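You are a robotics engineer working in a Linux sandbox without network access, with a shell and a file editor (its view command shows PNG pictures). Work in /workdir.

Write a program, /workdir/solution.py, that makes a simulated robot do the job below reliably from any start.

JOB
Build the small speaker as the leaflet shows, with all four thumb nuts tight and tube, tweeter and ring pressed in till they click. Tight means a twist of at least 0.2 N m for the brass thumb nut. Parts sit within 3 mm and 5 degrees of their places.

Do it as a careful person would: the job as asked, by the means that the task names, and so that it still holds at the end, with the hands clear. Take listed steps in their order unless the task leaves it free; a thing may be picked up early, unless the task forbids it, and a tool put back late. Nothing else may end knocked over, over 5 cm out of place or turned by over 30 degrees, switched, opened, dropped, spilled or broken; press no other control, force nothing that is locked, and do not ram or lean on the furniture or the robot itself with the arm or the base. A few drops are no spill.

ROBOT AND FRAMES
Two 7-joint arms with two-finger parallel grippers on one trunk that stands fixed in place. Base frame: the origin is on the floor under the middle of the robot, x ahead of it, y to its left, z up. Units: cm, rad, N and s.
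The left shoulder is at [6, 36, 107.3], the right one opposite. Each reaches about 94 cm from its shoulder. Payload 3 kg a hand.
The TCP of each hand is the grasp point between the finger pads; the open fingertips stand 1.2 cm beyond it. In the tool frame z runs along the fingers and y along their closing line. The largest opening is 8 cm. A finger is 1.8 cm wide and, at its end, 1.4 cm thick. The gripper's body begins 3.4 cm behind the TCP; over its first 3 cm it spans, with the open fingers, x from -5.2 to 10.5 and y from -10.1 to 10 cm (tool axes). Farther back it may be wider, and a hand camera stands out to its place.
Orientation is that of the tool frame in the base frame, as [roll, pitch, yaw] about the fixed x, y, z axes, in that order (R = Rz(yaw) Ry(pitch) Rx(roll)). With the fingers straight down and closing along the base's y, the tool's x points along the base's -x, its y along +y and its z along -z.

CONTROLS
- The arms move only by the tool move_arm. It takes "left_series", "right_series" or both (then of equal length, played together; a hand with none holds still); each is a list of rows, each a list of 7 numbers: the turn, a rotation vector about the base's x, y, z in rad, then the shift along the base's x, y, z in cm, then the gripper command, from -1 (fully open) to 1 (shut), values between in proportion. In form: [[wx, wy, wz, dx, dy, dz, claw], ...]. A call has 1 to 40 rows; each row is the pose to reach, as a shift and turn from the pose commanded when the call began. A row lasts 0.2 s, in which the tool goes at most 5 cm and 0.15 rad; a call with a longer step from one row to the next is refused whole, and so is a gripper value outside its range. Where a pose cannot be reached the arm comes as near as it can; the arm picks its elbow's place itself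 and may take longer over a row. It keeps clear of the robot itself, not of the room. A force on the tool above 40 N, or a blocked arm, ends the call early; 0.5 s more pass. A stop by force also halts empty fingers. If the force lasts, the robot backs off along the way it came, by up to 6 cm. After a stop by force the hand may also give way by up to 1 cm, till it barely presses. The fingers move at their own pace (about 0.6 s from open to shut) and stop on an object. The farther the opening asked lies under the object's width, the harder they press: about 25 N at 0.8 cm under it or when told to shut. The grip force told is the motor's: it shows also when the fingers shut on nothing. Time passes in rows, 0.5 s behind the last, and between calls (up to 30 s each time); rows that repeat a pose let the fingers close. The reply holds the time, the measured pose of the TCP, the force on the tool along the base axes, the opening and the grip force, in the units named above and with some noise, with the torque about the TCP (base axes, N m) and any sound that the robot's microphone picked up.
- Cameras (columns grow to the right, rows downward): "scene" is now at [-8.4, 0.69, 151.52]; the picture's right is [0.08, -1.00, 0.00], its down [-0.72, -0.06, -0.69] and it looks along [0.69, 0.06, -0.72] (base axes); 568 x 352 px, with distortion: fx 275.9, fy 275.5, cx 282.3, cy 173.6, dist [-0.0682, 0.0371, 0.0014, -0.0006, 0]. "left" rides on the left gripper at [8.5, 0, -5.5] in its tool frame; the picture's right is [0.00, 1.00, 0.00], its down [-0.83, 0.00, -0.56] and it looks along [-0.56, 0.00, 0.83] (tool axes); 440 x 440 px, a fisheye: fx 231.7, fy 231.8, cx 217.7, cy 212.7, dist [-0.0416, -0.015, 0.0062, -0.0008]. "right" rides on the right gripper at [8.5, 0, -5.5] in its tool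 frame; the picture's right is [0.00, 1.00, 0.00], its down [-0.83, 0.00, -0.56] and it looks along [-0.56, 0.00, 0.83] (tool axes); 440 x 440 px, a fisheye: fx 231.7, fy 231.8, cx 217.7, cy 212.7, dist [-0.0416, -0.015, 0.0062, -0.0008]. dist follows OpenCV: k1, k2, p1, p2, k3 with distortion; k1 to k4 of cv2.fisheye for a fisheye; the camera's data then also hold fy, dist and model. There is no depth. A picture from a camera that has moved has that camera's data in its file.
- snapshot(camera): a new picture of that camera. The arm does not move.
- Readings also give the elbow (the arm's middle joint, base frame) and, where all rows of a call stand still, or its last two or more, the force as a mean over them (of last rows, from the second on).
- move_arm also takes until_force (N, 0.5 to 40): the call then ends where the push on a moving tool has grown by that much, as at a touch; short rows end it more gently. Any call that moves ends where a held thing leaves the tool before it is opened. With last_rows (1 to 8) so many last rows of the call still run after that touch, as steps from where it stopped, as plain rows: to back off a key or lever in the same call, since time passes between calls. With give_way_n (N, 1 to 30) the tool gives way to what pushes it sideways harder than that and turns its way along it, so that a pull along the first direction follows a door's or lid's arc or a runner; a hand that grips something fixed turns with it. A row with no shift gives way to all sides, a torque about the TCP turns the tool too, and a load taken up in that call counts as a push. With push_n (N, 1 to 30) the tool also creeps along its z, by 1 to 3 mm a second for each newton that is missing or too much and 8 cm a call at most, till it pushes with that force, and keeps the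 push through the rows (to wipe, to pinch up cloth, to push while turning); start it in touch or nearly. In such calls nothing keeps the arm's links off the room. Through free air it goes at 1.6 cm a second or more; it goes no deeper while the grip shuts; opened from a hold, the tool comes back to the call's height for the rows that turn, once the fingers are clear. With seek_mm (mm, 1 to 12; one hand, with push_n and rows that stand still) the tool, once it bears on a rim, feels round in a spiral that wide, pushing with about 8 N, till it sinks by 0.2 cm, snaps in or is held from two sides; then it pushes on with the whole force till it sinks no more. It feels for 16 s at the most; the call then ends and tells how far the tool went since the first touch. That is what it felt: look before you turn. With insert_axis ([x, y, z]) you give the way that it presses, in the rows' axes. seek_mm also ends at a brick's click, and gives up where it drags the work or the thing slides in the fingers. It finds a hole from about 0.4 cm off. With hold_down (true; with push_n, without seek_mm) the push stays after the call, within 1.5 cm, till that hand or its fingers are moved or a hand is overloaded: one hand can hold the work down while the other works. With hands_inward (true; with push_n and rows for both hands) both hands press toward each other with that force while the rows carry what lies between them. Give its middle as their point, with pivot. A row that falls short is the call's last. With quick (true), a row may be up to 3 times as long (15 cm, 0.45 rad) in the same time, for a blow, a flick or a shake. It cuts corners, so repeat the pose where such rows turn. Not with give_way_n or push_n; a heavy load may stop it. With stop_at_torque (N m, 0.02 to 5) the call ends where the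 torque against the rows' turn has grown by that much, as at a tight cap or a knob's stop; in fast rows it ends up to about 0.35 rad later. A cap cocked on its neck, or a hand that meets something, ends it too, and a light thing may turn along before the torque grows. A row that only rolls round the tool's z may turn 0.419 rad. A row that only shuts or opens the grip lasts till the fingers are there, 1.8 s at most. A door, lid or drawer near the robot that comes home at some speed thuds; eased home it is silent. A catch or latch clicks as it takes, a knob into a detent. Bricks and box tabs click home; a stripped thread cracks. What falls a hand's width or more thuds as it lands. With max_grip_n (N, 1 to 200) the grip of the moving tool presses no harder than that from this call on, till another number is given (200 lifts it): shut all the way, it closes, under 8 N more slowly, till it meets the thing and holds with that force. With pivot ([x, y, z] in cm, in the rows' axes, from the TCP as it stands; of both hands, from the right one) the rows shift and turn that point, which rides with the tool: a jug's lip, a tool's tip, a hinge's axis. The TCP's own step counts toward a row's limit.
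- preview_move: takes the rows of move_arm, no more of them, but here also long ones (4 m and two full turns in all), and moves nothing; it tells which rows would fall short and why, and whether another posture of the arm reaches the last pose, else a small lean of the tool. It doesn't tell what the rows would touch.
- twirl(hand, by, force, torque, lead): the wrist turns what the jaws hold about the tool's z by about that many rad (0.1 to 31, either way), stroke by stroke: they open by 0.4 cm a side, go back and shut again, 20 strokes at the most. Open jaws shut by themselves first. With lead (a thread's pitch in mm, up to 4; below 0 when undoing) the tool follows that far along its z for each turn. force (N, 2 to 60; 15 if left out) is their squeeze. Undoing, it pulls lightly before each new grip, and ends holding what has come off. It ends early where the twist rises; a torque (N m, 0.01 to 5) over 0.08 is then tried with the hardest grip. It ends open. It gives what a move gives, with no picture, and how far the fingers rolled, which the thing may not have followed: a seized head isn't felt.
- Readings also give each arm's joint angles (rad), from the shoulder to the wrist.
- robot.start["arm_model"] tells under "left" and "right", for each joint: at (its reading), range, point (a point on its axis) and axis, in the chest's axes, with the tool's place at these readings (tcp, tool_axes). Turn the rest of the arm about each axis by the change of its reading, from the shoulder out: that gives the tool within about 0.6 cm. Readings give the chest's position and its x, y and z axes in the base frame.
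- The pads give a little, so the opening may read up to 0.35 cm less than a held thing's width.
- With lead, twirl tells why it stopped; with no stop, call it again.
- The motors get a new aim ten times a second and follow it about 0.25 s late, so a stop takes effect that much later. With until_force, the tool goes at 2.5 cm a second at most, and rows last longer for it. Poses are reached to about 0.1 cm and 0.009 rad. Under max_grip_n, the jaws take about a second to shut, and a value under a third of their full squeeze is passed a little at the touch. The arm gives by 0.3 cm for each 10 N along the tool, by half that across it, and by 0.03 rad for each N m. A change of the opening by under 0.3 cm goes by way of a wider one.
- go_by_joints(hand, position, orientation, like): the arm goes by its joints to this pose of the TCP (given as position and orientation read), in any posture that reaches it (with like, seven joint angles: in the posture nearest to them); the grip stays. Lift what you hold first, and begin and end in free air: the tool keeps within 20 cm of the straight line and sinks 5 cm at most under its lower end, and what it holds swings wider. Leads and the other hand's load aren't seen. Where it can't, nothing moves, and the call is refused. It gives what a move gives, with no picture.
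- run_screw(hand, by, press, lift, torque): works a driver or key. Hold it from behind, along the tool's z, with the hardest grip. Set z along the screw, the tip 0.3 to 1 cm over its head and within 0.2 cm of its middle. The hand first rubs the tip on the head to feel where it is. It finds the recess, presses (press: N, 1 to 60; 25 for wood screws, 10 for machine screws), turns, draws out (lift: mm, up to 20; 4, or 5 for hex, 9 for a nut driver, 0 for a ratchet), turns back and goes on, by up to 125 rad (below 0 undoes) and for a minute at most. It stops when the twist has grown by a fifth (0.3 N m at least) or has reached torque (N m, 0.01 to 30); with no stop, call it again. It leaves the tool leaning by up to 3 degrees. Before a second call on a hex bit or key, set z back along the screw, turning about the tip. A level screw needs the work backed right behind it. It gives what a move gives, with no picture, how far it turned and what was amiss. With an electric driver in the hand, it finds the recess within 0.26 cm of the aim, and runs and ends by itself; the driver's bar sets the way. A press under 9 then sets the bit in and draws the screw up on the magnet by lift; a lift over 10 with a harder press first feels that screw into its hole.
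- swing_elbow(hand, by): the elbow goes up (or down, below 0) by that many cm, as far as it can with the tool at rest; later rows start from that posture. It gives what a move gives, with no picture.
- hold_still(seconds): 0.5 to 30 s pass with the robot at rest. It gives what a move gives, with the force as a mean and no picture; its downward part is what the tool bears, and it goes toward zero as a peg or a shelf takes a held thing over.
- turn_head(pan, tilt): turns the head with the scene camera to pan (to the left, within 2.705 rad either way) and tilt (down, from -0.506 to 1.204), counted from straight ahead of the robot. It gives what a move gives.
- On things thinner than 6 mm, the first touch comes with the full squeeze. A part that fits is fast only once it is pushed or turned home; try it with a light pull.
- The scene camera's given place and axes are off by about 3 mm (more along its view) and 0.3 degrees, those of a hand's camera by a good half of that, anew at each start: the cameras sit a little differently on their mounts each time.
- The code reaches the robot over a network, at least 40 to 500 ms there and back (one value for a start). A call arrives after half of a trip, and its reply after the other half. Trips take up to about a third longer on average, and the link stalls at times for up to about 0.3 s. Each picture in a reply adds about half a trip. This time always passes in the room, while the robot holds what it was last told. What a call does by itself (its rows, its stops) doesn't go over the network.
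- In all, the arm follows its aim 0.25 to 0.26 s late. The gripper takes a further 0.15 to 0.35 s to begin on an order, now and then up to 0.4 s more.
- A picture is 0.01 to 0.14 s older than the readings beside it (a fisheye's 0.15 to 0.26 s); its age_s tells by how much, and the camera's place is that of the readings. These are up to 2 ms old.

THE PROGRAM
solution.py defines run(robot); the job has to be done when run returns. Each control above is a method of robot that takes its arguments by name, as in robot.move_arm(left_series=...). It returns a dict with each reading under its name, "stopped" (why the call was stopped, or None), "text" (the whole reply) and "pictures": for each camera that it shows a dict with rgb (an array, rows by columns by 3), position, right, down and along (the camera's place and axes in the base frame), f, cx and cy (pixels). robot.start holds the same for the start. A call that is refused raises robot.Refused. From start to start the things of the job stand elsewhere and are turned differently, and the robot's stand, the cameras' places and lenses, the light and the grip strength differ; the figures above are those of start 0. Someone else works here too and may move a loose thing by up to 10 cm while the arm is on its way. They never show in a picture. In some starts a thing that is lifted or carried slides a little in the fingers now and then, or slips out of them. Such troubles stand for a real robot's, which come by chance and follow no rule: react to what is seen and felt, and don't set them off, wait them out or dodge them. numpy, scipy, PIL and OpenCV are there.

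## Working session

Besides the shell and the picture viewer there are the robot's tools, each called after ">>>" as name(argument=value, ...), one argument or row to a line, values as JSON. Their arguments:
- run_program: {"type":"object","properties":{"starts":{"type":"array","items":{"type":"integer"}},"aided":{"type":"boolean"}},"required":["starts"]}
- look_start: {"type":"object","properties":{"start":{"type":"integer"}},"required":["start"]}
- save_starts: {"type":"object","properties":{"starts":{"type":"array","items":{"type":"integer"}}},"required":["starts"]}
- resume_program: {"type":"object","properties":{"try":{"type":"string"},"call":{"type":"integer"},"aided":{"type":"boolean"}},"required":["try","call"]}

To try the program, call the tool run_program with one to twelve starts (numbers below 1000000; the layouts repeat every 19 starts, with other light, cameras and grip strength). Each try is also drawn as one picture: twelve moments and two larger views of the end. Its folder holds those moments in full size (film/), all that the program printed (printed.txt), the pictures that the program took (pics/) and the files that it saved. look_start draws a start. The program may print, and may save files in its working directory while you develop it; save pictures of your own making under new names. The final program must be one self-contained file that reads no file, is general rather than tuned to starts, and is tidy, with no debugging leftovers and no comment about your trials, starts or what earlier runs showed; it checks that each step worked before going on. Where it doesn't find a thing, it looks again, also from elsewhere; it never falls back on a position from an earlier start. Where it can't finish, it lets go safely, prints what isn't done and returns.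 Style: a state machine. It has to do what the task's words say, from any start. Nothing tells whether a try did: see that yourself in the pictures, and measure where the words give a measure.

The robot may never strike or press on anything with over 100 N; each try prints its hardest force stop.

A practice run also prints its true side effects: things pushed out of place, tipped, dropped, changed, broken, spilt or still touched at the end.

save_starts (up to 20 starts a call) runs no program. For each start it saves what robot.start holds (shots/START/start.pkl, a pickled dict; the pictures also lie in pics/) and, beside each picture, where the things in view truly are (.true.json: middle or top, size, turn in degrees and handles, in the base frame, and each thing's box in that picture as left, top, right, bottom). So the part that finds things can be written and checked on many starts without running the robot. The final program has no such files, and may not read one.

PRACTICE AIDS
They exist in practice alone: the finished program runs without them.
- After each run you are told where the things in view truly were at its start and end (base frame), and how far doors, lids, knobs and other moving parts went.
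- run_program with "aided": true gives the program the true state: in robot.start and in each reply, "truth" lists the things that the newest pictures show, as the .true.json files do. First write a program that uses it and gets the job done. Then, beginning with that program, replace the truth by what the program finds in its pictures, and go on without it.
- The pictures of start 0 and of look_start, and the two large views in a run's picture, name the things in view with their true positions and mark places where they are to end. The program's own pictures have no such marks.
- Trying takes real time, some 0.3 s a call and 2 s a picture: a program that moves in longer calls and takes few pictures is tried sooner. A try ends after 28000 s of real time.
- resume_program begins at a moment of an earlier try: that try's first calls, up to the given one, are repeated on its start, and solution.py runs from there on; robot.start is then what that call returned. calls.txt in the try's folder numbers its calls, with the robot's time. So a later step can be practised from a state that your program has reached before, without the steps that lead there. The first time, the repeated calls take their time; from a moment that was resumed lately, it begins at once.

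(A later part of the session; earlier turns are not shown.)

```bash
cd /workdir; cat dev/src/75_plans.py dev/src/50_search.py
```

```text
# ---------------------------------------------------------------- planning

def lattice(blocks):
    points = []
    for _, _, x, y, z0, z1, a, b in blocks:
        runs = [np.linspace(c - h, c + h, math.ceil(h * 1.8) + 1) for c, h in ((x, a), (y, b))]
        points += itertools.product(*runs, (z0, z1))
    return np.array(points)


HAND_BODY = lattice(hand_blocks(0)[8:])
SHUT_FINGERS = lattice(hand_blocks(0.01)[:8])
PINCH = Pose(UP * 0.8)  # where the fingertips hold a part, in the tool frame
ELBOW_ROOM = Solid(rod(WHITE, 5.5, 0, 2))  # kept free about a part that is to be taken next
SLIDE_COST, MOVE_COST = 1.0, 3.0  # of sliding the cabinet, and of setting a part down elsewhere


def fingers(opening):
    return SHUT_FINGERS + np.sign(SHUT_FINGERS) * EY * opening / 2


def clearance(arm, pose, terrain, opening, margin=0.0, shifts=0.0):
    """How far the hand could sink from this pose, or from each shift of it, before it comes too near the terrain."""
    return np.minimum.reduce([terrain.room(pose(fingers(opening)) + shifts, 0.25 + margin),
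                              terrain.room(pose(HAND_BODY) + shifts, 0.5 + margin) - 0.2,
                              terrain.room(arm.wrist(pose)[None] + shifts, 4) - 6.5])


def route(arm, goal, terrain):
    """Waypoints to above the goal that keep the hand and its load clear of everything."""
    line = [arm.pose, *arm.way(arm.pose, [goal], 3.5)]
    points = np.vstack([HAND_BODY, fingers(arm.gap), fingers(arm.opening)])
    if arm.load:
        points = np.vstack([points, arm.held(arm.load.kind.solid.creases[0])])
    lowest = terrain.mat.p[2] + (0 if arm.load else 6)
    need = [max(lowest, pose.p[2] + max(0, 1.6 - terrain.room(pose(points), 2.5))) for pose in line]
    heights = np.minimum(np.maximum.accumulate(need), np.maximum.accumulate(need[::-1])[::-1])
    return [pose.at_height(heights[max(0, k - 1):k + 2].max()) for k, pose in enumerate(line)] + [goal.at_height(need[-1])]


def vantage(arm, target, yaws, terrain, offset):
    """A pose with one of these yaws that has the target in clear view, at about this offset in the tool frame."""
    outward = np.cross(unit(flat(target - arm.shoulder)), UP)
    for (rise, lean), yaw in itertools.product(sorted(
            itertools.product((0, 3, 6, 10, 15), (0, 0.2, 0.4, 0.6, 0.8, -0.3)), key=lambda o: o[0] + 12 * abs(o[1])), yaws):
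        pose = tool_pose([0, 0, 0], yaw, outward * lean)
        pose = pose.shifted(target - pose(offset) + UP * rise)
        sight = np.linspace(pose(CAMERA_MOUNT.p), target, 24)[:-4]
        if arm.reaches(pose) and clearance(arm, pose, terrain, 8, 1.5) > 1.5 and terrain.room(sight, 0.75) > 0:
            return pose
    return arm.within_reach(tool_pose(target + UP * 20, arm.bearing(target)))


def seat(arm, kind, place, held):
    """The tool's pose that puts a part, held so, at this place."""
    wish = arm.middle_yaw(place.p) + ROLL if kind.solid is NUT else place.yaw
    spin = wish - arm.lean_and_yaw(place @ held.inverse())[1]
    if not kind.round:
        spin -= wrap(spin, kind.period)
    return place @ standing([0, 0, 0], spin) @ held.inverse()


def strain(arm, pose):
    """The cost of working at this pose: it grows as the arm comes to full stretch."""
    spare = arm.spare_reach(pose)
    return np.where(spare > 0, 2 * np.clip(1 - spare / 1.5, 0, 1) ** 2, np.inf)


class Grasp:
    """A way to take a part. A direct one allows fitting it; after any other it is set down for the taker.

    Before it can be used, its blockers have to be moved and the cabinet slid by its shift."""

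    def __init__(self, arm, part, pose, held, width, square, cost):
        self.arm = self.taker = arm
        self.part = part
        self.pose = pose
        self.approach = pose.shifted(2.5 * (UP - pose.axis))
        self.held = held
        self.width = width
        self.opening = min(8.0, width + (1.1 if part.kind.solid is BAFFLE else 1.8))
        self.square = square
        self.cost = cost
        self.direct = False
        self.blockers = []
        self.shift = np.zeros(3)

    @property
    def ready(self):
        return not self.blockers and not self.shift.any()

    def like(self, other):
        return self.arm is other.arm and self.pose.angle_to(other.pose) < 0.25 and norm(self.pose.p - other.pose.p) < 2

    def clear_of(self, terrain, margin=0.0, shifts=0.0):
        least = -0.2 if self.part.kind.solid is GASKET else 0.05
        return np.all([clearance(self.arm, self.pose.toward(self.approach, share), terrain, self.opening, margin, shifts)
                       > least for share in ((0,) if self.pose.axis[2] < -0.99 else (0, 0.4, 1))], axis=0)


class Stands:
    """The shifts by which the cabinet can be slid, the first being none, with their costs and the parts in their way."""

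    def __init__(self, bench, arms, handles):
        shifts = np.array([(0, 0, 0), *itertools.product(np.arange(-8, 5.1, 0.5), np.arange(-12, 12.1, 0.5), [0])])
        ways = np.linspace(0.25, 1, 4)[:, None, None] * shifts[:, None, None]
        aground = [part for part in bench.parts if part.pose and not bench.carries(part)]
        movable = [part for part in aground if part.kind.solid not in (BAFFLE, GASKET)]
        fixed = Terrain(bench.mat, [(part.kind.solid, part.pose) for part in aground if part not in movable])
        rim = bench.cabinet(CABINET.creases[0][CABINET.creases[0][:, 2] < 0.01] + ways)
        free = (abs(fixed.height(rim, 0.25) - bench.mat.p[2]) < 0.3).all((1, 2))
        free &= np.any([arm.spare_reach((bench.cabinet @ grip).shifted(shifts @ bench.cabinet.R.T)) > 0.2
                        for arm, grip, _ in handles], axis=0) & (np.linalg.norm(shifts, axis=1) > 0.9)
        free[0] = True
        self.shifts = shifts[free] @ bench.cabinet.R.T
        self.costs = 0.03 * abs(shifts[free, 1]) + 0.04 * shifts[free, 0]
        for k, step in enumerate([step for step in bench.steps if not step.done][1:6]):
            place = bench.cabinet @ step.place @ step.kind.grip
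            source = (bench.part_for(step).pose or place).p
            arm = min(arms, key=lambda arm: norm(source - arm.shoulder))
            self.costs += 0.3 * 0.8 ** k * np.minimum(strain(arm, place.shifted(self.shifts)), 1)
        self.costs += SLIDE_COST - self.costs.min()
        self.costs[0] = 0
        self.blocked = {}
        for part in movable:
            points = part.kind.solid.creases[0]
            points = bench.cabinet.local(part.pose(points[::len(points) // 80 + 1]))
            self.blocked[part] = (abs(points - ways[free])[..., :2] < CABINET.high[:2] + 0.3).all(3).any((1, 2))
            self.blocked[part][0] = False

    def costs_with(self, prices):
        """The costs, with those of moving the parts in the way; some parts have their own prices."""
        return self.costs + sum(np.where(blocked, prices.get(part, MOVE_COST), 0) for part, blocked in self.blocked.items())


class Planner:
    """Chooses grasps, free spots and the cabinet's stand from what is known of the bench."""

    def __init__(self, bench, arms):
        self.bench = bench
        self.arms = arms

    def handles(self):
        """(arm, grip in the cabinet's frame, opening) for each hold by which the cabinet can be slid now."""
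        bench = self.bench
        holds = [(standing([-5.65, 0, RIM], QUARTER) @ Pose(R=DOWN), 3.3)]
        if bench.closed:
            solid = BAFFLE if bench.loose("tube") else WOOFER
            holds = [(step.place @ step.kind.grip, step.kind.width + 1.1) for step in bench.steps if step.kind.solid is solid]
        holds = [(arm, grip @ standing([0, 0, 0], spin), opening)
                 for arm, (grip, opening), spin in itertools.product(self.arms, holds, (0, math.pi))]
        return [(arm, grip, opening) for arm, grip, opening in holds if arm.reaches(bench.cabinet @ grip)]

    def candidates(self, arm, part):
        """The grasps of the part that the arm reaches, at the cost of their own awkwardness."""
        kind, base = part.kind, part.pose
        if kind.round:
            base = tool_pose(base.p, math.atan2(base.axis[1], base.axis[0]), swing(UP, base.axis + 1e-4 * EX)) @ Pose(R=DOWN)
        spins = range(0, 16, 1 if kind.round or kind.solid is BOARD else 4 if kind.solid is PAD else 8)
        skews = (0,) if len(spins) == 16 else (0, 0.08, -0.08, 0.16, -0.16)
        for spin, pitch, skew in itertools.product(spins, np.radians(np.arange(-135, 136, 7.5)), skews):
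            hold = kind.grip @ PINCH @ Pose(R=turn(UP * spin * math.pi / 8) @ turn(EY * pitch) @ turn(EX * skew)) @ PINCH.inverse()
            pose = base @ hold
            if pose.axis[2] < -0.6 and arm.reaches(pose):
                lean, yaw = arm.lean_and_yaw(pose)
                crosswise = spin % 8 > 0 and not kind.round
                square = not (pitch or skew or crosswise)
                cost = (MOVE_COST * (not square) + norm(lean) ** 2 + pitch ** 2 + 3 * max(0, pitch - 0.45, -pitch - 0.8)
                        + 12 * abs(skew) + 0.08 * abs(yaw - arm.bearing(pose.p)) + 0.3 * max(0, 1 - arm.spare_reach(pose))
                        + 0.004 * abs(pose.p[1] - arm.shoulder[1]))
                yield Grasp(arm, part, pose, hold.inverse(), kind.width + (crosswise and kind.solid is PAD), square, cost)

    def grasp(self, part, step, favourite, refused, pinned):
        """The best grasp of the part, for this step or just to move it; None if there is none.

        It is by choice like the favourite and unlike the refused ones, and the pinned parts stay where they are."""
        bench, kind = self.bench, part.kind
        whole, bare, housing = bench.terrain(part), Terrain(bench.mat, []), bench.terrain(*bench.parts)
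        near = {other: Terrain(bench.mat, [(other.kind.solid, other.pose)]) for other in bench.parts
                if other.pose and 0 < norm(other.pose.p - part.pose.p) < 13 + other.kind.solid.radius}
        stands = Stands(bench, self.arms, [] if bench.carries(part) else self.handles())
        before = stands.costs_with(dict.fromkeys([part, *pinned], np.inf))
        onward = dict.fromkeys(self.arms, 0)
        if step:
            place = (bench.cabinet @ step.place @ kind.grip).shifted(stands.shifts)
            onward = {arm: (stands.costs_with({part: 0}) + strain(arm, place)).min() for arm in self.arms}
        shared = min(onward.values()) + 1 < max(onward.values()) and self.free_spots(kind, whole, *self.arms)
        grasps = [grasp for arm in self.arms for grasp in self.candidates(arm, part)]
        for grasp in grasps:
            grasp.cost += 2 * sum(map(grasp.like, refused)) - 0.2 * bool(favourite and grasp.like(favourite))
        best, least = None, np.inf
        for grasp in sorted(grasps, key=lambda grasp: grasp.cost):
            if grasp.cost >= least:
                break
            if not grasp.clear_of(whole):
                grasp.opening = grasp.width + 0.85
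            hand = grasp.held.local(np.vstack([HAND_BODY, fingers(grasp.opening)]))
            if not (grasp.clear_of(bare) and grasp.arm.reaches(grasp.approach)
                    and (grasp.square or not kind.solid.stuff_at(hand).any())):
                continue
            grasp.blockers = [other for other, terrain in near.items() if not grasp.clear_of(terrain)]
            grasp.cost += sum(np.inf if other in pinned else MOVE_COST + 0.7 for other in grasp.blockers)
            grasp.cost += 0.25 * sum(not grasp.clear_of(whole, margin) for margin in (0.5, 1.5))
            if grasp.cost >= least:
                continue
            clear = grasp.clear_of(housing, 0.25, -stands.shifts[:, None])
            clear[0] = grasp.clear_of(housing)
            grasp.taker = min(self.arms, key=lambda arm: onward[arm] + (arm is not grasp.arm)) if shared else grasp.arm
            later = min(20, onward[grasp.taker] + (grasp.taker is not grasp.arm)) + MOVE_COST * grasp.square
            now = np.full(len(clear), np.inf)
            if step and grasp.square:
                now = strain(grasp.arm, seat(grasp.arm, kind, bench.cabinet @ step.place, grasp.held).shifted(stands.shifts))
            costs = np.where(clear, grasp.cost + before + np.minimum(now, later), np.inf)
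            k = costs.argmin()
            if costs[k] < least:
                best, least = grasp, costs[k]
                grasp.cost, grasp.shift, grasp.direct = least, stands.shifts[k], now[k] < later
                grasp.blockers += [other for other, blocked in stands.blocked.items() if blocked[k]]
        return best

    def drag_path(self, arm, part, place):
        """Poses of the tool that draw a pad, under the fingertips, as far toward the place as there is room; or None."""
        cabinet, terrain = self.bench.cabinet, self.bench.terrain(part)
        pad = standing(part.pose(PAD.middle) + UP * PAD.middle[2] / abs(part.pose.axis[2]), part.pose.yaw)
        spin = wrap(place.yaw - pad.yaw, math.pi)
        # A pad follows a turn only while it slides, so a turn comes with a detour toward the cabinet's middle.
        detour = unit(flat(cabinet.p - place.p)) * min(1.5, 15 * abs(spin)) * (abs(spin) > 0.04)
        way = [standing(place.p + by, pad.yaw + spin).at_height(pad.p[2]) for by in (detour, 0)]
        holds = sorted(itertools.product((0, -0.6, 0.6, -1.2, 1.2), (0, -0.7, 0.7, -1.3, 1.3), np.arange(-0.6, 0.61, 0.1)), key=norm)
        for share, margin, (x, y, yaw) in itertools.product((1, 0.5, 0.25), (0.25, 0), holds):
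            start = tool_pose(pad([x, y, 1.2]), cabinet.yaw + yaw)
            path = [start] + [pad.toward(goal, share) @ pad.inverse() @ start for goal in way]
            if all(arm.reaches(pose) and clearance(arm, pose, terrain, arm.opening, margin) > -0.05
                   for pose in [start, *arm.way(start, path[1:], 0.8)]):
                return path
        return None

    def free_spots(self, kind, terrain, arm, taker):
        """(cost, point) for the spots on the mat where the arm can leave such a part for the taker; cheapest first."""
        level = self.bench.mat.p[2]
        size = kind.solid.high[1]
        spots = terrain.grid(self.bench.mat.p, MAT.high[:2], 1.5).reshape(-1, 3)
        grips = Pose(spots + kind.grip.p, DOWN)
        spare = np.minimum(arm.spare_reach(grips), taker.spare_reach(grips))
        free = (terrain.height(spots, size + 1.5) < level + 0.1) & (terrain.height(spots, -3.25) > level - 0.1)
        crowding = (CABINET.high[:2] + (9, 17) - abs(self.bench.cabinet.local(spots)[:, :2])).min(1).clip(0)
        costs = (0.3 * sum(terrain.height(spots, -margin) < level - 0.1 for margin in (4.5, 6.5)) + 0.3 * (spare < 3)
                 + 0.25 * sum(terrain.height(spots, size + margin) > level + h for margin, h in ((3.5, 0.5), (6, 3)))
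                 + 0.15 * crowding)
        return [(costs[k], spots[k]) for k in np.argsort(costs) if free[k] and spare[k] > 1]

    def set_down_pose(self, arm, taker, waiting):
        """The tool's pose that stands the load, as upright as may be, out of the way of the waiting grasps."""
        bench, kind = self.bench, arm.load.kind
        terrain = Terrain(bench.mat, bench.bodies() + [(ELBOW_ROOM, Pose(grasp.part.pose.p)) for grasp in waiting]
                          + [(CABINET, bench.cabinet.shifted(grasp.shift)) for grasp in waiting])
        spots = sorted(((cost + 0.015 * norm(spot - arm.pose.p) + (norm(flat(spot - arm.pose.p)) < 4), spot)
                        for cost, spot in self.free_spots(kind, terrain, arm, taker)), key=lambda option: option[0])
        slant = swing(-UP, arm.held.axis)
        options = []
        for (cost, spot), spin, tilt in itertools.product(
                spots[:25] + spots[25::4], np.arange(0, 6.2, math.pi / 6), np.arange(0, norm(slant) + 0.01, 0.12)):
            R = turn(UP * spin) @ (turn(-unit(slant) * tilt) @ arm.held.R).T
            pose = resting(kind.solid, R @ arm.held.R, spot) @ arm.held.inverse()
            if pose.axis[2] < -0.65 and arm.reaches(pose):
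                options.append((cost + 3 * tilt + 0.08 * abs(arm.lean_and_yaw(pose)[1] - arm.bearing(spot)), pose))
        outline = arm.held(kind.solid.creases[0])
        return next((pose for margin in (1.25, 0.5) for _, pose in sorted(options, key=lambda option: option[0])
                     if terrain.room(pose(outline), margin + 0.5) > -0.1
                     and clearance(arm, pose, terrain, arm.gap + 1.5, margin) > -0.2 * (kind.solid is GASKET)
                     and terrain.room(pose(HAND_BODY), 0.5 + margin) > 0.6), None)


# ---------------------------------------------------------------- finding things

class Kind:
    """A kind of part: its shape, its telling colour, how it is gripped and how it can lie."""

    def __init__(self, name, solid, colour, width, grip_z, lies=None, entry=0.0, period=math.pi):
        self.name = name
        self.solid = solid
        self.colour = colour
        self.width = width
        self.grip = Pose(UP * grip_z, DOWN)
        self.entry = entry
        self.period = period
        self.round = lies is None
        spins = [turn(UP * a) for a in np.radians(np.arange(0, 360, 30 if self.round else 15))]
        self.upright = spins[:1 if self.round else round(12 * period / math.pi)]
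        if self.round:
            lies = [EY * math.radians(a) for a in (22, 44, 66, 88, 112, 145)]
        self.fallen = [spin @ turn(lie) for lie in lies for spin in spins]
        if colour not in (RED, BLUE, WHITE):
            self.fallen += [spin @ turn(EY * math.pi) for spin in self.upright]


def face_points(view, solid, pose, others, count):
    """Evenly spread points of the solid that the view shows, their stuffs, and the area that each stands for."""
    eye = pose.local(view.pose.p)
    ahead = unit(solid.middle - eye)
    u = unit(np.cross(ahead, EX if abs(ahead[0]) < 0.8 else EY))
    axes = np.array([u, np.cross(ahead, u)])
    corners = np.array(list(itertools.product(*zip(solid.low, solid.high)))) - eye
    spread = corners @ axes.T / np.maximum(corners @ ahead, 1.0)[:, None]
    low, size = spread.min(0), np.ptp(spread, axis=0)
    run = (np.arange(count) + 0.5) / count
    rays = unit(ahead + (low + size * np.stack(np.meshgrid(run, run), -1).reshape(-1, 2)) @ axes)
    depth, stuff = solid.cast(eye, rays)
    hit = stuff != AIR
    points = pose(eye + rays[hit] * depth[hit, None])
    seen = view.shows(points, others)
    return points[seen], stuff[hit][seen], size.prod() * (norm(solid.middle - eye) / count) ** 2, int(hit.sum())


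class Sighting:
    """How well the pictures bear out a solid at a pose."""

    def __init__(self, solid, pose, views, others=()):
        self.pose = pose
        self.middle = pose(solid.middle)
        self.score = self.shown = 0.0
        edges, colours = np.array([0, 3.0]), np.array([0, 3.0])
        for view in views:
            points, stuff, area, whole = face_points(view, solid, pose, others, 36)
            if not len(points):
                continue
            odds = look_up(view.odds, stuff, view.project(points)) / 100
            trace = Trace(view, solid, pose, others).measure(2)
            good, weight = trace.weight @ trace.support(), trace.weight.sum()
            self.score += area * odds.sum() + 1.5 * solid.step * (good - 0.35 * weight)
            self.shown += len(points) / whole
            edges += good, weight
            colours += (odds > -0.2).sum(), len(odds)
        self.edges, self.colour = edges[0] / edges[1], colours[0] / colours[1]
        vivid = np.isin(solid.stuff, VIVID).any()
        self.fair = self.edges > (0.27 if vivid else 0.38) and self.colour > 0.68 and self.shown > 0.4
        self.good = self.edges > 0.55 and self.colour > 0.82 and self.shown > 0.6


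def slide(solid, pose, views, others, shifts, grain):
    """The best of the given shifts of a pose, with a rough score."""
    total = np.zeros(len(shifts))
    middle = pose(solid.middle)
    for view in views:
        points, stuff, area, _ = face_points(view, solid, pose, others, 13)
        if not len(points):
            continue
        moves = (view.project(middle + shifts) - view.project(middle))[:, None].astype(np.float32)
        total += look_up(view.odds, stuff, view.project(points).astype(np.float32) + moves).sum(1) * area / 100
        trace = Trace(view, solid, pose, others)
        every = len(trace.points) // 70 + 1
        across = trace.across[::every]
        bins = np.round(np.arctan2(across[:, 1], across[:, 0]) * 8 / math.pi).astype(int) % 8
        spread = max(1.0, 0.6 * grain * view.focus[0] / norm(middle - view.pose.p))
        worth = np.append(np.exp(-0.5 * (np.arange(255) / 4 / spread) ** 2) - 0.45, 0)
        gaps = look_up(view.gaps, bins, trace.pixels[::every].astype(np.float32) + moves)
        total += worth[gaps] @ trace.weight[::every] * 1.5 * solid.step * every
    return total.max(), pose.shifted(shifts[total.argmax()])


def resting(solid, R, spot):
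    """The pose in which the solid, turned by R, has its middle over the spot and its lowest point level with it."""
    middle = R @ solid.middle
    return Pose(spot - [middle[0], middle[1], (solid.creases[0] @ R[2]).min()], R)


def best_pose(solid, turns, spot, views, others=(), radius=1.5, heights=(-0.5, 0.2), keep=4, belief=LOOSE, grain=0.3):
    """Try the solid in all these turns about a spot; the best sighting after fitting."""
    run = np.arange(-round(radius / grain), round(radius / grain) + 1) * grain
    shifts = np.array([s for s in itertools.product(run, run, heights) if math.hypot(s[0], s[1]) < radius + grain / 2])
    rough = sorted((slide(solid, resting(solid, R, spot), views, others, shifts, grain) for R in turns),
                   key=lambda found: -found[0])
    return max((Sighting(solid, fit(solid, pose, views, others, belief, reaches=(8, 5, 3, 2)), views, others)
                for _, pose in rough[:keep]), key=lambda sighting: sighting.score)


def sweep(solid, pose, views, others=()):
    """The best sighting of a large, level body that may have been pushed some way from this pose."""
    turns = [pose.R @ turn(UP * a) for a in (-0.15, 0, 0.15)]
    spots = [pose.p + [x, y, 0] for x, y in itertools.product(range(-12, 13, 4), repeat=2) if math.hypot(x, y) < 13]
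    return max((best_pose(solid, turns, spot, views, others, 2.8, (0,), 1, LEVEL, 0.7) for spot in spots),
               key=lambda sighting: sighting.score)


def identify(kind, spot, views, others=(), thorough=True):
    """How a part of this kind lies about the spot: upright, else in any way."""
    best = best_pose(kind.solid, kind.upright, spot, views, others, radius=1.8, keep=2)
    if thorough or not best.good:
        if best.colour > 0.6:
            spot = np.append(best.middle[:2], spot[2])
        other = best_pose(kind.solid, kind.upright + kind.fallen, spot, views, others, keep=6)
        if other.score > best.score + (0.03 * abs(best.score) if other.pose.tilt > 2.4 else 0):
            best = other
    return best


def blobs(kind, views, grid, open_ground, others=()):
    """The points of a grid on the open ground where the pictures hint at this kind; best first."""
    solid = kind.solid
    size = (solid.high[0] + solid.high[1]) / 2
    points = grid.reshape(-1, 3) + UP * 0.7 * solid.high[2]
    total, count = np.zeros((len(points), 2)), np.full((len(points), 1), 0.3)
    for view in views:
        far = np.linalg.norm(points - view.pose.p, axis=1)
        seen = open_ground.ravel() & (far < 45)
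        seen[seen] = view.shows(points[seen], others)
        pixels = view.project(points[seen])
        least = -60 if kind.colour == GREY else 0
        match = {stuff: look_up(view.odds, stuff, pixels) > least for stuff in set(solid.stuff) - {AIR}}
        hints = np.c_[np.any(list(match.values()), 0), match[kind.colour]].astype(float)
        if kind.colour not in VIVID:
            near = 4 * size * view.focus[0] / far[seen]
            hints[:, 1] *= (sum(look_up(view.gaps, k, pixels) < near for k in range(8)) / 8) ** 4
        total[seen] += hints
        count[seen] += 1
    shares = (total / count).reshape(*grid.shape[:2], 2)
    blur = 0.7 * size / norm(flat(grid[1, 0] - grid[0, 0]))
    heat = np.sqrt(cv2.GaussianBlur(shares, (0, 0), blur, borderType=cv2.BORDER_CONSTANT).prod(2))
    peaks = (heat >= cv2.dilate(heat, np.ones((5, 5), np.uint8))) & (heat > 0.12)
    return list(grid[peaks][np.argsort(-heat[peaks])])


KINDS = {kind.name: kind for kind in (
    Kind("baffle", BAFFLE, WHITE, 2.05, 1.35, [EX * 0.3, EY * 0.15], entry=3.0, period=2 * math.pi),
    Kind("gasket", GASKET, RED, 5.8, 1.1, [EX * 0.5, EY * 0.3, EY * 0.8], entry=2.1),
    Kind("pad", PAD, BLUE, 4.8, 2.9, [EX * QUARTER, EY * QUARTER, EX * 0.6, EY * 0.6], entry=7.4),
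    Kind("woofer", WOOFER, BLACK, 5.8, 4.6, [EX * 1.31, EY * 0.82], entry=3.4),
    Kind("ring", RING, ORANGE, 4.5, 1.5, entry=1.25),
    Kind("board", BOARD, OCHRE, 2.6, 2.2, [EX * 0.8, EY * 0.8, EX * 2.35, EY * 2.6], entry=6.4),
    Kind("tweeter", TWEETER, BLACK, 4.6, 3.05, entry=1.6),
    Kind("nut", NUT, BRASS, 2.45, 1.7, entry=1.2),
    Kind("tube", TUBE, GREY, 3.6, 5.05, entry=3.6),
)}
KINDS["baffle"].grip = standing([-5.24, 0, 0], QUARTER) @ KINDS["baffle"].grip
```

```bash
cd /workdir; cat dev/src/20_solids.py dev/src/40_fit.py
```

```text
# ---------------------------------------------------------------- shapes of the things

(AIR, WOOD, STEEL, WHITE, BLACK, BLUE, RED, TEAL, BRASS, ORANGE, GREY, OCHRE, YELLOW, COPPER,
 FELT, PINE) = range(16)


def block(stuff, half_x, half_y, z0, z1, x=0.0, y=0.0):
    return 0, stuff, x, y, z0, z1, half_x, half_y


def cone(stuff, r0, r1, z0, z1, x=0.0, y=0.0):
    return 1, stuff, x, y, z0, z1, r0, r1


def curve(stuff, r0, r1, z0, z1):
    """A cone that stands for a rounded surface: its rims are no edges."""
    return 2, stuff, 0.0, 0.0, z0, z1, r0, r1


def rod(stuff, r, z0, z1, x=0.0, y=0.0):
    return cone(stuff, r, r, z0, z1, x, y)


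class Solid:
    """A body of upright blocks and cones. Later shapes override earlier ones; AIR cuts away."""

    def __init__(self, *shapes, step=0.25, rounding=0.0):
        self.shapes = shapes
        self.step = step
        self.rounding = rounding
        kind, stuff, self.x, self.y, self.z0, self.z1, self.a, self.b = np.array(shapes, float).T
        self.round = kind > 0
        self.stuff = np.append(AIR, stuff).astype(int)
        self.slope = (self.b - self.a) / (self.z1 - self.z0)
        full = stuff != AIR
        wide = np.maximum(self.a, self.b)
        half = np.c_[np.where(self.round, wide, self.a), np.where(self.round, wide, self.b)]
        self.low = np.c_[np.c_[self.x, self.y] - half, self.z0][full].min(0)
        self.high = np.c_[np.c_[self.x, self.y] + half, self.z1][full].max(0)
        self.middle = (self.low + self.high) / 2
        self.radius = norm(self.high - self.middle)
        self._creases = None

    def shape_at(self, points):
        """Number (from 1) of the last shape that holds each point."""
        x, y, z = (points[..., i, None] for i in range(3))
        x, y = x - self.x, y - self.y
        inside = np.where(self.round, np.hypot(x, y) < self.a + self.slope * (z - self.z0),
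                          (abs(x) < self.a) & (abs(y) < self.b)) & (z >= self.z0) & (z < self.z1)
        return (inside * np.arange(1, len(self.x) + 1, dtype=np.uint8)).max(-1)

    def stuff_at(self, points):
        return self.stuff[self.shape_at(points)]

    def cast(self, eye, rays):
        """Depth and stuff of the first hit of each ray (inf and AIR for a miss)."""
        dx, dy, dz = (np.where(abs(c) < 1e-9, 1e-9, c)[:, None] for c in rays.T)
        ox, oy = eye[0] - self.x, eye[1] - self.y

        def slab(low, high, d):
            return np.minimum(low / d, high / d), np.maximum(low / d, high / d)

        x0, x1 = slab(-self.a - ox, self.a - ox, dx)
        y0, y1 = slab(-self.b - oy, self.b - oy, dy)
        z0, z1 = slab(self.z0 - eye[2], self.z1 - eye[2], dz)
        r, dr = self.a + self.slope * (eye[2] - self.z0), self.slope * dz
        qa = dx * dx + dy * dy - dr * dr
        qb = ox * dx + oy * dy - r * dr
        root = np.sqrt(np.maximum(qb * qb - qa * (ox * ox + oy * oy - r * r), 0))
        c0, c1 = slab(-qb - root, -qb + root, qa)
        c0, c1 = (np.where(qa > 0, c0, np.where(dr > 0, c1, -1e9)),
                  np.where(qa > 0, c1, np.where(dr > 0, 1e9, c0)))
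        enter = np.maximum(z0, np.where(self.round, c0, np.maximum(x0, y0)))
        leave = np.minimum(z1, np.where(self.round, c1, np.minimum(x1, y1)))
        marks = np.c_[enter, leave].astype(np.float32) + 1e-3
        found = np.zeros(marks.shape, np.uint8)
        for k, stuff in enumerate(self.stuff[1:]):
            found[(marks > enter[:, k, None]) & (marks < leave[:, k, None])] = stuff
        marks[(found == AIR) | (marks < 0)] = np.inf
        first = (np.arange(len(rays)), marks.argmin(1))
        return marks[first], np.where(np.isfinite(marks[first]), found[first], AIR)

    def _spaced(self, length, least=2):
        n = max(least, round(length / self.step))
        return (np.arange(n) + 0.5) / n

    @property
    def creases(self):
        """Points on the sharp edges, with their tangents and the directions toward the air."""
        if self._creases is None:
            points, tangents = [], []
            for kind, _, x, y, z0, z1, a, b in self.shapes:
                if kind:
                    for r, z in ((a, z0), (b, z1)) if kind == 1 else ():
                        t = self._spaced(2 * math.pi * r, 12) * 2 * math.pi
                        points.append(np.c_[x + r * np.cos(t), y + r * np.sin(t), z + 0 * t])
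                        tangents.append(np.c_[-np.sin(t), np.cos(t), 0 * t])
                    continue
                half = np.array([a, b, (z1 - z0) / 2])
                for k, s, t in itertools.product(range(3), (-1, 1), (-1, 1)):
                    run = self._spaced(2 * half[k]) * 2 - 1
                    points.append(np.roll(np.c_[run, s + 0 * run, t + 0 * run], k, 1) * half + [x, y, (z0 + z1) / 2])
                    tangents.append(np.tile(np.eye(3)[k], (len(run), 1)))
            points, tangents = np.vstack(points), np.vstack(tangents)
            once = np.unique(points.round(3), axis=0, return_index=True)[1]
            points, tangents = points[once], tangents[once]
            u = unit(np.cross(tangents, np.where(abs(tangents[:, 2:]) > 0.5, EX, UP)))
            t = (np.arange(24)[:, None, None] + 0.5) * math.pi / 12
            around = np.cos(t) * u + np.sin(t) * np.cross(tangents, u)
            stuff = self.stuff_at(points + 0.01 * around)
            air = stuff == AIR
            mixed = stuff.max(0) != np.where(air, 99, stuff).min(0)
            sharp = (air.sum(0) > 0) & (air.sum(0) < 24) & (mixed | (abs(air.sum(0) - 12) > 2))
            self._creases = points[sharp], tangents[sharp], unit((around * air[..., None]).sum(0))[sharp]
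        return self._creases

    def outlines(self, eye):
        """As creases, with the lines added where the cones' sides turn away from the eye."""
        parts = [self.creases]
        for (kind, stuff, x, y, z0, z1, a, b), slope in zip(self.shapes, self.slope):
            share = (a + slope * (eye[2] - z0)) / (math.hypot(eye[0] - x, eye[1] - y) + 1e-9)
            if not kind or stuff == AIR or abs(share) >= 1:
                continue
            run = self._spaced(z1 - z0, 1)[:, None]
            for side in (-1, 1):
                t = math.atan2(eye[1] - y, eye[0] - x) + side * math.acos(share)
                out = np.array([math.cos(t), math.sin(t), 0])
                line = (b - a) * out + (z1 - z0) * UP
                parts.append(([x, y, z0] + a * out + run * line, 0 * run + line / norm(line), 0 * run + out))
        return [np.vstack(column) for column in zip(*parts)]


STUD_X, BAY_Y, PEG_Y = 4.1, 8.5, 2.4
TUBE_X, TWEETER_X = -2.9, 2.37
FLOOR, RIM, STUD_TOP = 1.2, 8.0, 11.0
STUDS = [(x * STUD_X, y * BAY_Y) for y in (1, -1) for x in (1, -1)]

CABINET = Solid(
    block(WOOD, 6.25, 14, 0, RIM), block(AIR, 5.05, 12.8, FLOOR, RIM),
    *[block(WOOD, 0.875, 1.0, FLOOR, RIM, math.copysign(4.175, x), y) for x, y in STUDS],
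    *[rod(STEEL, 0.3, RIM, STUD_TOP, x, y) for x, y in STUDS],
    *[rod(BLACK, 0.5, FLOOR, 1.6, 0, y) for y in (PEG_Y, -PEG_Y)],
    *[rod(STEEL, 0.2, 1.6, 2.3, 0, y) for y in (PEG_Y, -PEG_Y)], step=0.6, rounding=0.1)
MAT = Solid(
    block(FELT, 17.6, 38.0, -0.8, 0), *[block(WOOD, 5.65, 0.5, 0, 0.7, -10.2, y) for y in (4.2, -4.2)],
    *[block(WOOD, 0.35, 2.0, 0, 0.7, x, y) for x in (5.15, 11.45) for y in (32.5, -32.5)], step=1.2)
BAFFLE = Solid(
    block(WHITE, 6.25, 14, 0, 0.9), rod(AIR, 1.52, 0, 0.9, TWEETER_X), rod(AIR, 1.33, 0, 0.9, TUBE_X),
    *[rod(AIR, 2.37, 0, 0.9, 0, y) for y in (BAY_Y, -BAY_Y)],
    *[rod(AIR, 0.35, 0, 0.9, x, y) for x, y in STUDS], step=0.4)
BOARD = Solid(
    block(OCHRE, 2.9, 3.0, 0, 0.14), *[rod(AIR, 0.24, 0, 0.14, 0, y) for y in (PEG_Y, -PEG_Y)],
    *[block(YELLOW, 0.45, 1.25, 0.14, 0.96, x) for x in (2.2, -2.2)],
    rod(BLACK, 1.3, 0.14, 0.3), rod(COPPER, 1.2, 0.3, 1.7), rod(BLACK, 1.3, 1.7, 1.83))
PAD = Solid(block(BLUE, 2.85, 2.38, 0, 2.47), step=0.3, rounding=0.27)
GASKET = Solid(
    block(RED, 5.2, 2.89, 0, 0.25), rod(AIR, 2.39, 0, 0.25), *[rod(AIR, 0.36, 0, 0.25, x) for x in (STUD_X, -STUD_X)],
    step=0.3)
WOOFER = Solid(
    rod(STEEL, 2.0, 0, 1.8), curve(BLACK, 1.7, 2.25, 1.8, 3.4), block(BLACK, 5.2, 2.9, 3.4, 4.2),
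    curve(BLACK, 2.55, 2.3, 4.2, 4.42), curve(TEAL, 0.8, 2.08, 3.0, 4.2), cone(AIR, 0.7, 2.03, 3.15, 4.2),
    curve(AIR, 2.03, 2.25, 4.2, 4.42), curve(BLACK, 0.7, 0.3, 3.15, 3.5),
    *[rod(AIR, 0.36, 3.4, 4.2, x) for x in (STUD_X, -STUD_X)], step=0.3)
NUT = Solid(rod(BRASS, 0.75, 0, 0.35), rod(BRASS, 1.2, 0.35, 1.38), rod(AIR, 0.3, 0, 1.38), step=0.15)
TUBE = Solid(
    rod(GREY, 1.27, 0, 3.6), rod(GREY, 1.79, 3.6, 4.47), rod(AIR, 1.02, 0, 3.8), curve(AIR, 1.02, 1.5, 3.8, 4.47),
    step=0.2)
TWEETER = Solid(
    rod(STEEL, 1.45, 0, 1.6), rod(BLACK, 2.3, 1.6, 2.45), rod(BLACK, 1.22, 2.45, 3.15),
    cone(STEEL, 1.03, 0.99, 3.15, 3.21), curve(STEEL, 0.99, 0.7, 3.21, 3.52), curve(STEEL, 0.7, 0.1, 3.52, 3.7),
    step=0.2)
RING = Solid(rod(ORANGE, 2.24, 0, 1.28), rod(AIR, 1.32, 0, 0.65), curve(AIR, 1.32, 2.15, 0.65, 1.28), step=0.2)


def hand_blocks(gap):
    """The hand at this opening as blocks in the tool frame: fingers first, then body, camera and wrist."""
    finger = [(0.9, 0.0, 1.4, -0.7, 1.2), (1.0, 0.7, 1.95, -1.5, -0.7), (1.05, 1.2, 2.5, -2.3, -1.5),
              (1.05, 0.8, 2.6, -3.4, -2.3)]
    return [block(BLACK, hx, (y1 - y0) / 2, z0, z1, 0, side * (gap + y0 + y1) / 2)
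            for hx, y0, y1, z0, z1 in finger for side in (1, -1)] + [
        block(WHITE, 1.7, 10.1, -4.0, -3.4), block(WHITE, 2.7, 10.2, -10.0, -3.9),
        block(BLACK, 1.4, 1.8, -8.3, -4.5, -3.8), block(BLACK, 1.7, 1.5, -8.6, -4.9, 9.3),
        block(BLACK, 2.7, 0.8, -10.0, -7.0, 5.3), block(WHITE, 5.0, 5.0, -24.0, -10.0)]


# ---------------------------------------------------------------- fitting shapes to pictures

EDGE_BIAS = 0.25  # pixels by which an edge seems to lie toward its bright side


class Trace:
    """The visible edges of a solid in one view, and the picture's edges found across them."""

    def __init__(self, view, solid, pose, others=()):
        self.view = view
        eye = pose.local(view.pose.p)
        points, tangents, outs = solid.outlines(eye)
        probes = points + 0.015 * outs - eye
        far = np.linalg.norm(probes, axis=1)
        keep = solid.cast(eye, probes / far[:, None])[0] > far - 0.01
        self.possible = int(keep.sum())
        keep[keep] = view.shows(pose(points[keep]), others)
        facing = abs((unit(np.cross(probes, tangents)) * outs).sum(1, keepdims=True))
        inset = solid.rounding * outs * (math.sqrt(2) - 1 / facing.clip(math.sqrt(0.5)))
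        self.points, tangents = pose((points - inset)[keep]), tangents[keep] @ pose.R.T
        places = view.project(self.points + np.vstack([np.zeros(3), 0.01 * np.eye(3)])[:, None])
        self.pixels = places[0]
        rates = (places[1:] - self.pixels) * 100
        self.along = unit(np.einsum("nk,knu->nu", tangents, rates))
        self.across = self.along[:, ::-1] * [1, -1]
        self.rate = np.einsum("nu,knu->nk", self.across, rates)
        aside = unit(self.rate) @ pose.R * 1.5 / (np.linalg.norm(self.rate, axis=1, keepdims=True) + 1e-6)
        depth, stuff = solid.cast(eye, unit(np.vstack([points[keep] - aside, points[keep] + aside]) - eye))
        depth, self.sides = np.minimum(depth, 1e3).reshape(2, -1), stuff.reshape(2, -1)
        plain = np.where(abs(depth[0] - depth[1]) > 0.5, 0.6, 0.35) * np.where(self.sides[0] == BLACK, 0.4, 1.0)
        self.weight = np.where(self.sides[0] != self.sides[1], 1.0, plain)

    def measure(self, reach):
        """Look so many pixels to both sides; note the place and the worth of every edge found."""
        steps = np.arange(-reach - 0.5, reach + 0.6, 0.5)
        places = self.pixels[:, None] + steps[:, None] * self.across[:, None]
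        gx, gy, light = (sample(g, places, cv2.INTER_CUBIC) for g in self.view.slopes)
        nx, ny = self.across[:, 0, None, None], self.across[:, 1, None, None]
        across = gx * nx + gy * ny
        power, stray = np.linalg.norm(across, axis=2), np.linalg.norm(gx * ny - gy * nx, axis=2)[:, 1:-1]
        a, b, c = power[:, :-2], power[:, 1:-1], power[:, 2:]
        light = light[:, 1:-1].clip(0.01)
        clean = np.maximum(b * b - 3 * stray * stray, 0) * 900 / light ** 1.5
        self.worth = ((b > a) & (b >= c)) * clean / (clean + 1.0)
        self.offset = steps[1:-1] + np.clip(0.25 * (c - a) / np.maximum(2 * b - a - c, 1e-6), -0.3, 0.3)
        for stuff, other, side in ((*self.sides, -1), (*self.sides[::-1], 1)):
            beside = places[:, 1:-1] + side * 2 * self.across[:, None]
            odds = look_up(self.view.odds, np.where(stuff == AIR, other, stuff)[:, None], beside) / 100
            sense = np.where(stuff == AIR, -1.0 * np.isin(other, VIVID), np.isin(stuff, VIVID + (BLACK,)))
            self.worth *= np.clip(1 + 0.8 * sense[:, None] * odds, 0, 1)
        self.light = across[:, 1:-1, 0] / light
        self.offset -= EDGE_BIAS * np.tanh(5 * self.light)
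        return self

    def match(self, moved, spread):
        """For edges that have moved so far: where the picture wants them, and how surely."""
        near = self.worth * np.exp(-0.5 * ((self.offset - moved[:, None]) / spread) ** 2)
        total = near.sum(1)
        return (near * self.offset).sum(1) / (total + 1e-9), self.weight * total / (total + 0.25)

    def support(self, spread=0.8):
        return (self.worth * np.exp(-0.5 * (self.offset / spread) ** 2)).max(1)

    def jacobian(self, about):
        return np.c_[self.rate, np.cross(self.points - about, self.rate)]


def stiffness(shift, rotation, axes=np.eye(3)):
    """The weight of a belief about a pose, from its spreads along and about the given axes."""
    frame = np.kron(np.eye(2), axes)
    spreads = np.append(np.broadcast_to(shift, 3), np.broadcast_to(rotation, 3))
    return frame @ np.diag(spreads ** -2.0) @ frame.T


LOOSE = stiffness(1.0, 0.4)
LEVEL = stiffness(1.0, (0.001, 0.001, 0.4))


def fit(solid, pose, views, others=(), belief=LOOSE, reaches=(5, 2.5, 2), riders=()):
    """Move the solid, held back by the belief, till its edges lie on those of the pictures.

    The riders, (solid, place on it) pairs, move along and are matched too."""
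    prior = pose
    for reach in reaches:
        group = [(solid, pose)] + [(rider, pose @ place) for rider, place in riders]
        traces = [Trace(view, *body, [*others, *group[:k], *group[k + 1:]]).measure(reach + 1)
                  for view in views for k, body in enumerate(group)]
        middle = pose(solid.middle)
        jacobians = [trace.jacobian(middle) for trace in traces]
        back = np.append(prior(solid.middle) - middle, turn_of(prior.R @ pose.R.T))
        step = np.zeros(6)
        for spread in np.geomspace(reach * 0.5, max(0.6, reach * 0.2), 6):
            normal, side = belief.copy(), belief @ back
            for trace, jacobian in zip(traces, jacobians):
                wanted, sure = trace.match(jacobian @ step, spread)
                weighted = jacobian.T * (sure / (0.6 + spread ** 2))
                normal += weighted @ jacobian
                side += weighted @ wanted
            step = np.linalg.solve(normal, side)
        R = turn(step[3:]) @ pose.R
        pose = Pose(middle + step[:3] - R @ solid.middle, R)
    return pose


def edge_support(solid, pose, views, others=()):
    """The share of the solid's visible edges that the pictures confirm."""
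    traces = [Trace(view, solid, pose, others).measure(2) for view in views]
    return sum(t.weight @ t.support() for t in traces) / (sum(t.weight.sum() for t in traces) + 3)


def calibrate(camera, views, bodies):
    """Find the camera's seat together with the poses of the level (solid, pose) pairs that its views show."""
    bodies = list(bodies)
    size = 6 + 6 * len(bodies)
    for reach in (7, 4, 2.5, 2):
        rows = []
        for view, (k, (solid, pose)) in itertools.product(views, enumerate(bodies)):
            trace = Trace(view, solid, pose, bodies[:k] + bodies[k + 1:]).measure(reach + 1)
            jacobian = np.zeros((len(trace.points), size))
            jacobian[:, :6] = -trace.jacobian(view.pose.p) @ np.kron(np.eye(2), view.pose.R)
            jacobian[:, 6 * k + 6:6 * k + 12] = trace.jacobian(pose.p)
            rows.append((trace, jacobian))
        belief = np.kron(np.eye(len(bodies) + 1), LEVEL)
        belief[:6, :6] = stiffness(0.15, 0.003)
        back = np.concatenate([-camera.seat.p, -turn_of(camera.seat.R)]
                              + [np.append(np.zeros(3), swing(pose.axis, UP)) for _, pose in bodies])
        step = np.zeros(size)
        for spread in np.geomspace(reach * 0.5, max(0.6, reach * 0.2), 6):
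            normal, side = belief.copy(), belief @ back
            for trace, jacobian in rows:
                wanted, sure = trace.match(jacobian @ step, spread)
                weighted = jacobian.T * (sure / (0.6 + spread ** 2))
                normal += weighted @ jacobian
                side += weighted @ wanted
            step = np.linalg.solve(normal, side)
        steps = step.reshape(-1, 2, 3)
        camera.seat = camera.seat @ Pose(steps[0, 0], turn(steps[0, 1]))
        bodies = [(solid, pose.shifted(shift).turned(by)) for (solid, pose), (shift, by) in zip(bodies, steps[1:])]
    return [pose for _, pose in bodies]


def balance(camera, views, baffle):
    """Learn the camera's colour cast from the white baffle."""
    spots = baffle([(x, y, 0.9) for x in (-5, -2, 2, 5) for y in (-12.5, -5, -3, 3, 5, 12.5)])
    tones = np.vstack([sample(view.raw_tones(), view.project(spots))[view.shows(spots)] for view in views])
    if len(tones) > 10:
        camera.white = (np.median(tones, 0) - TONES[WHITE][0]) * [0.5, 1, 1]
```

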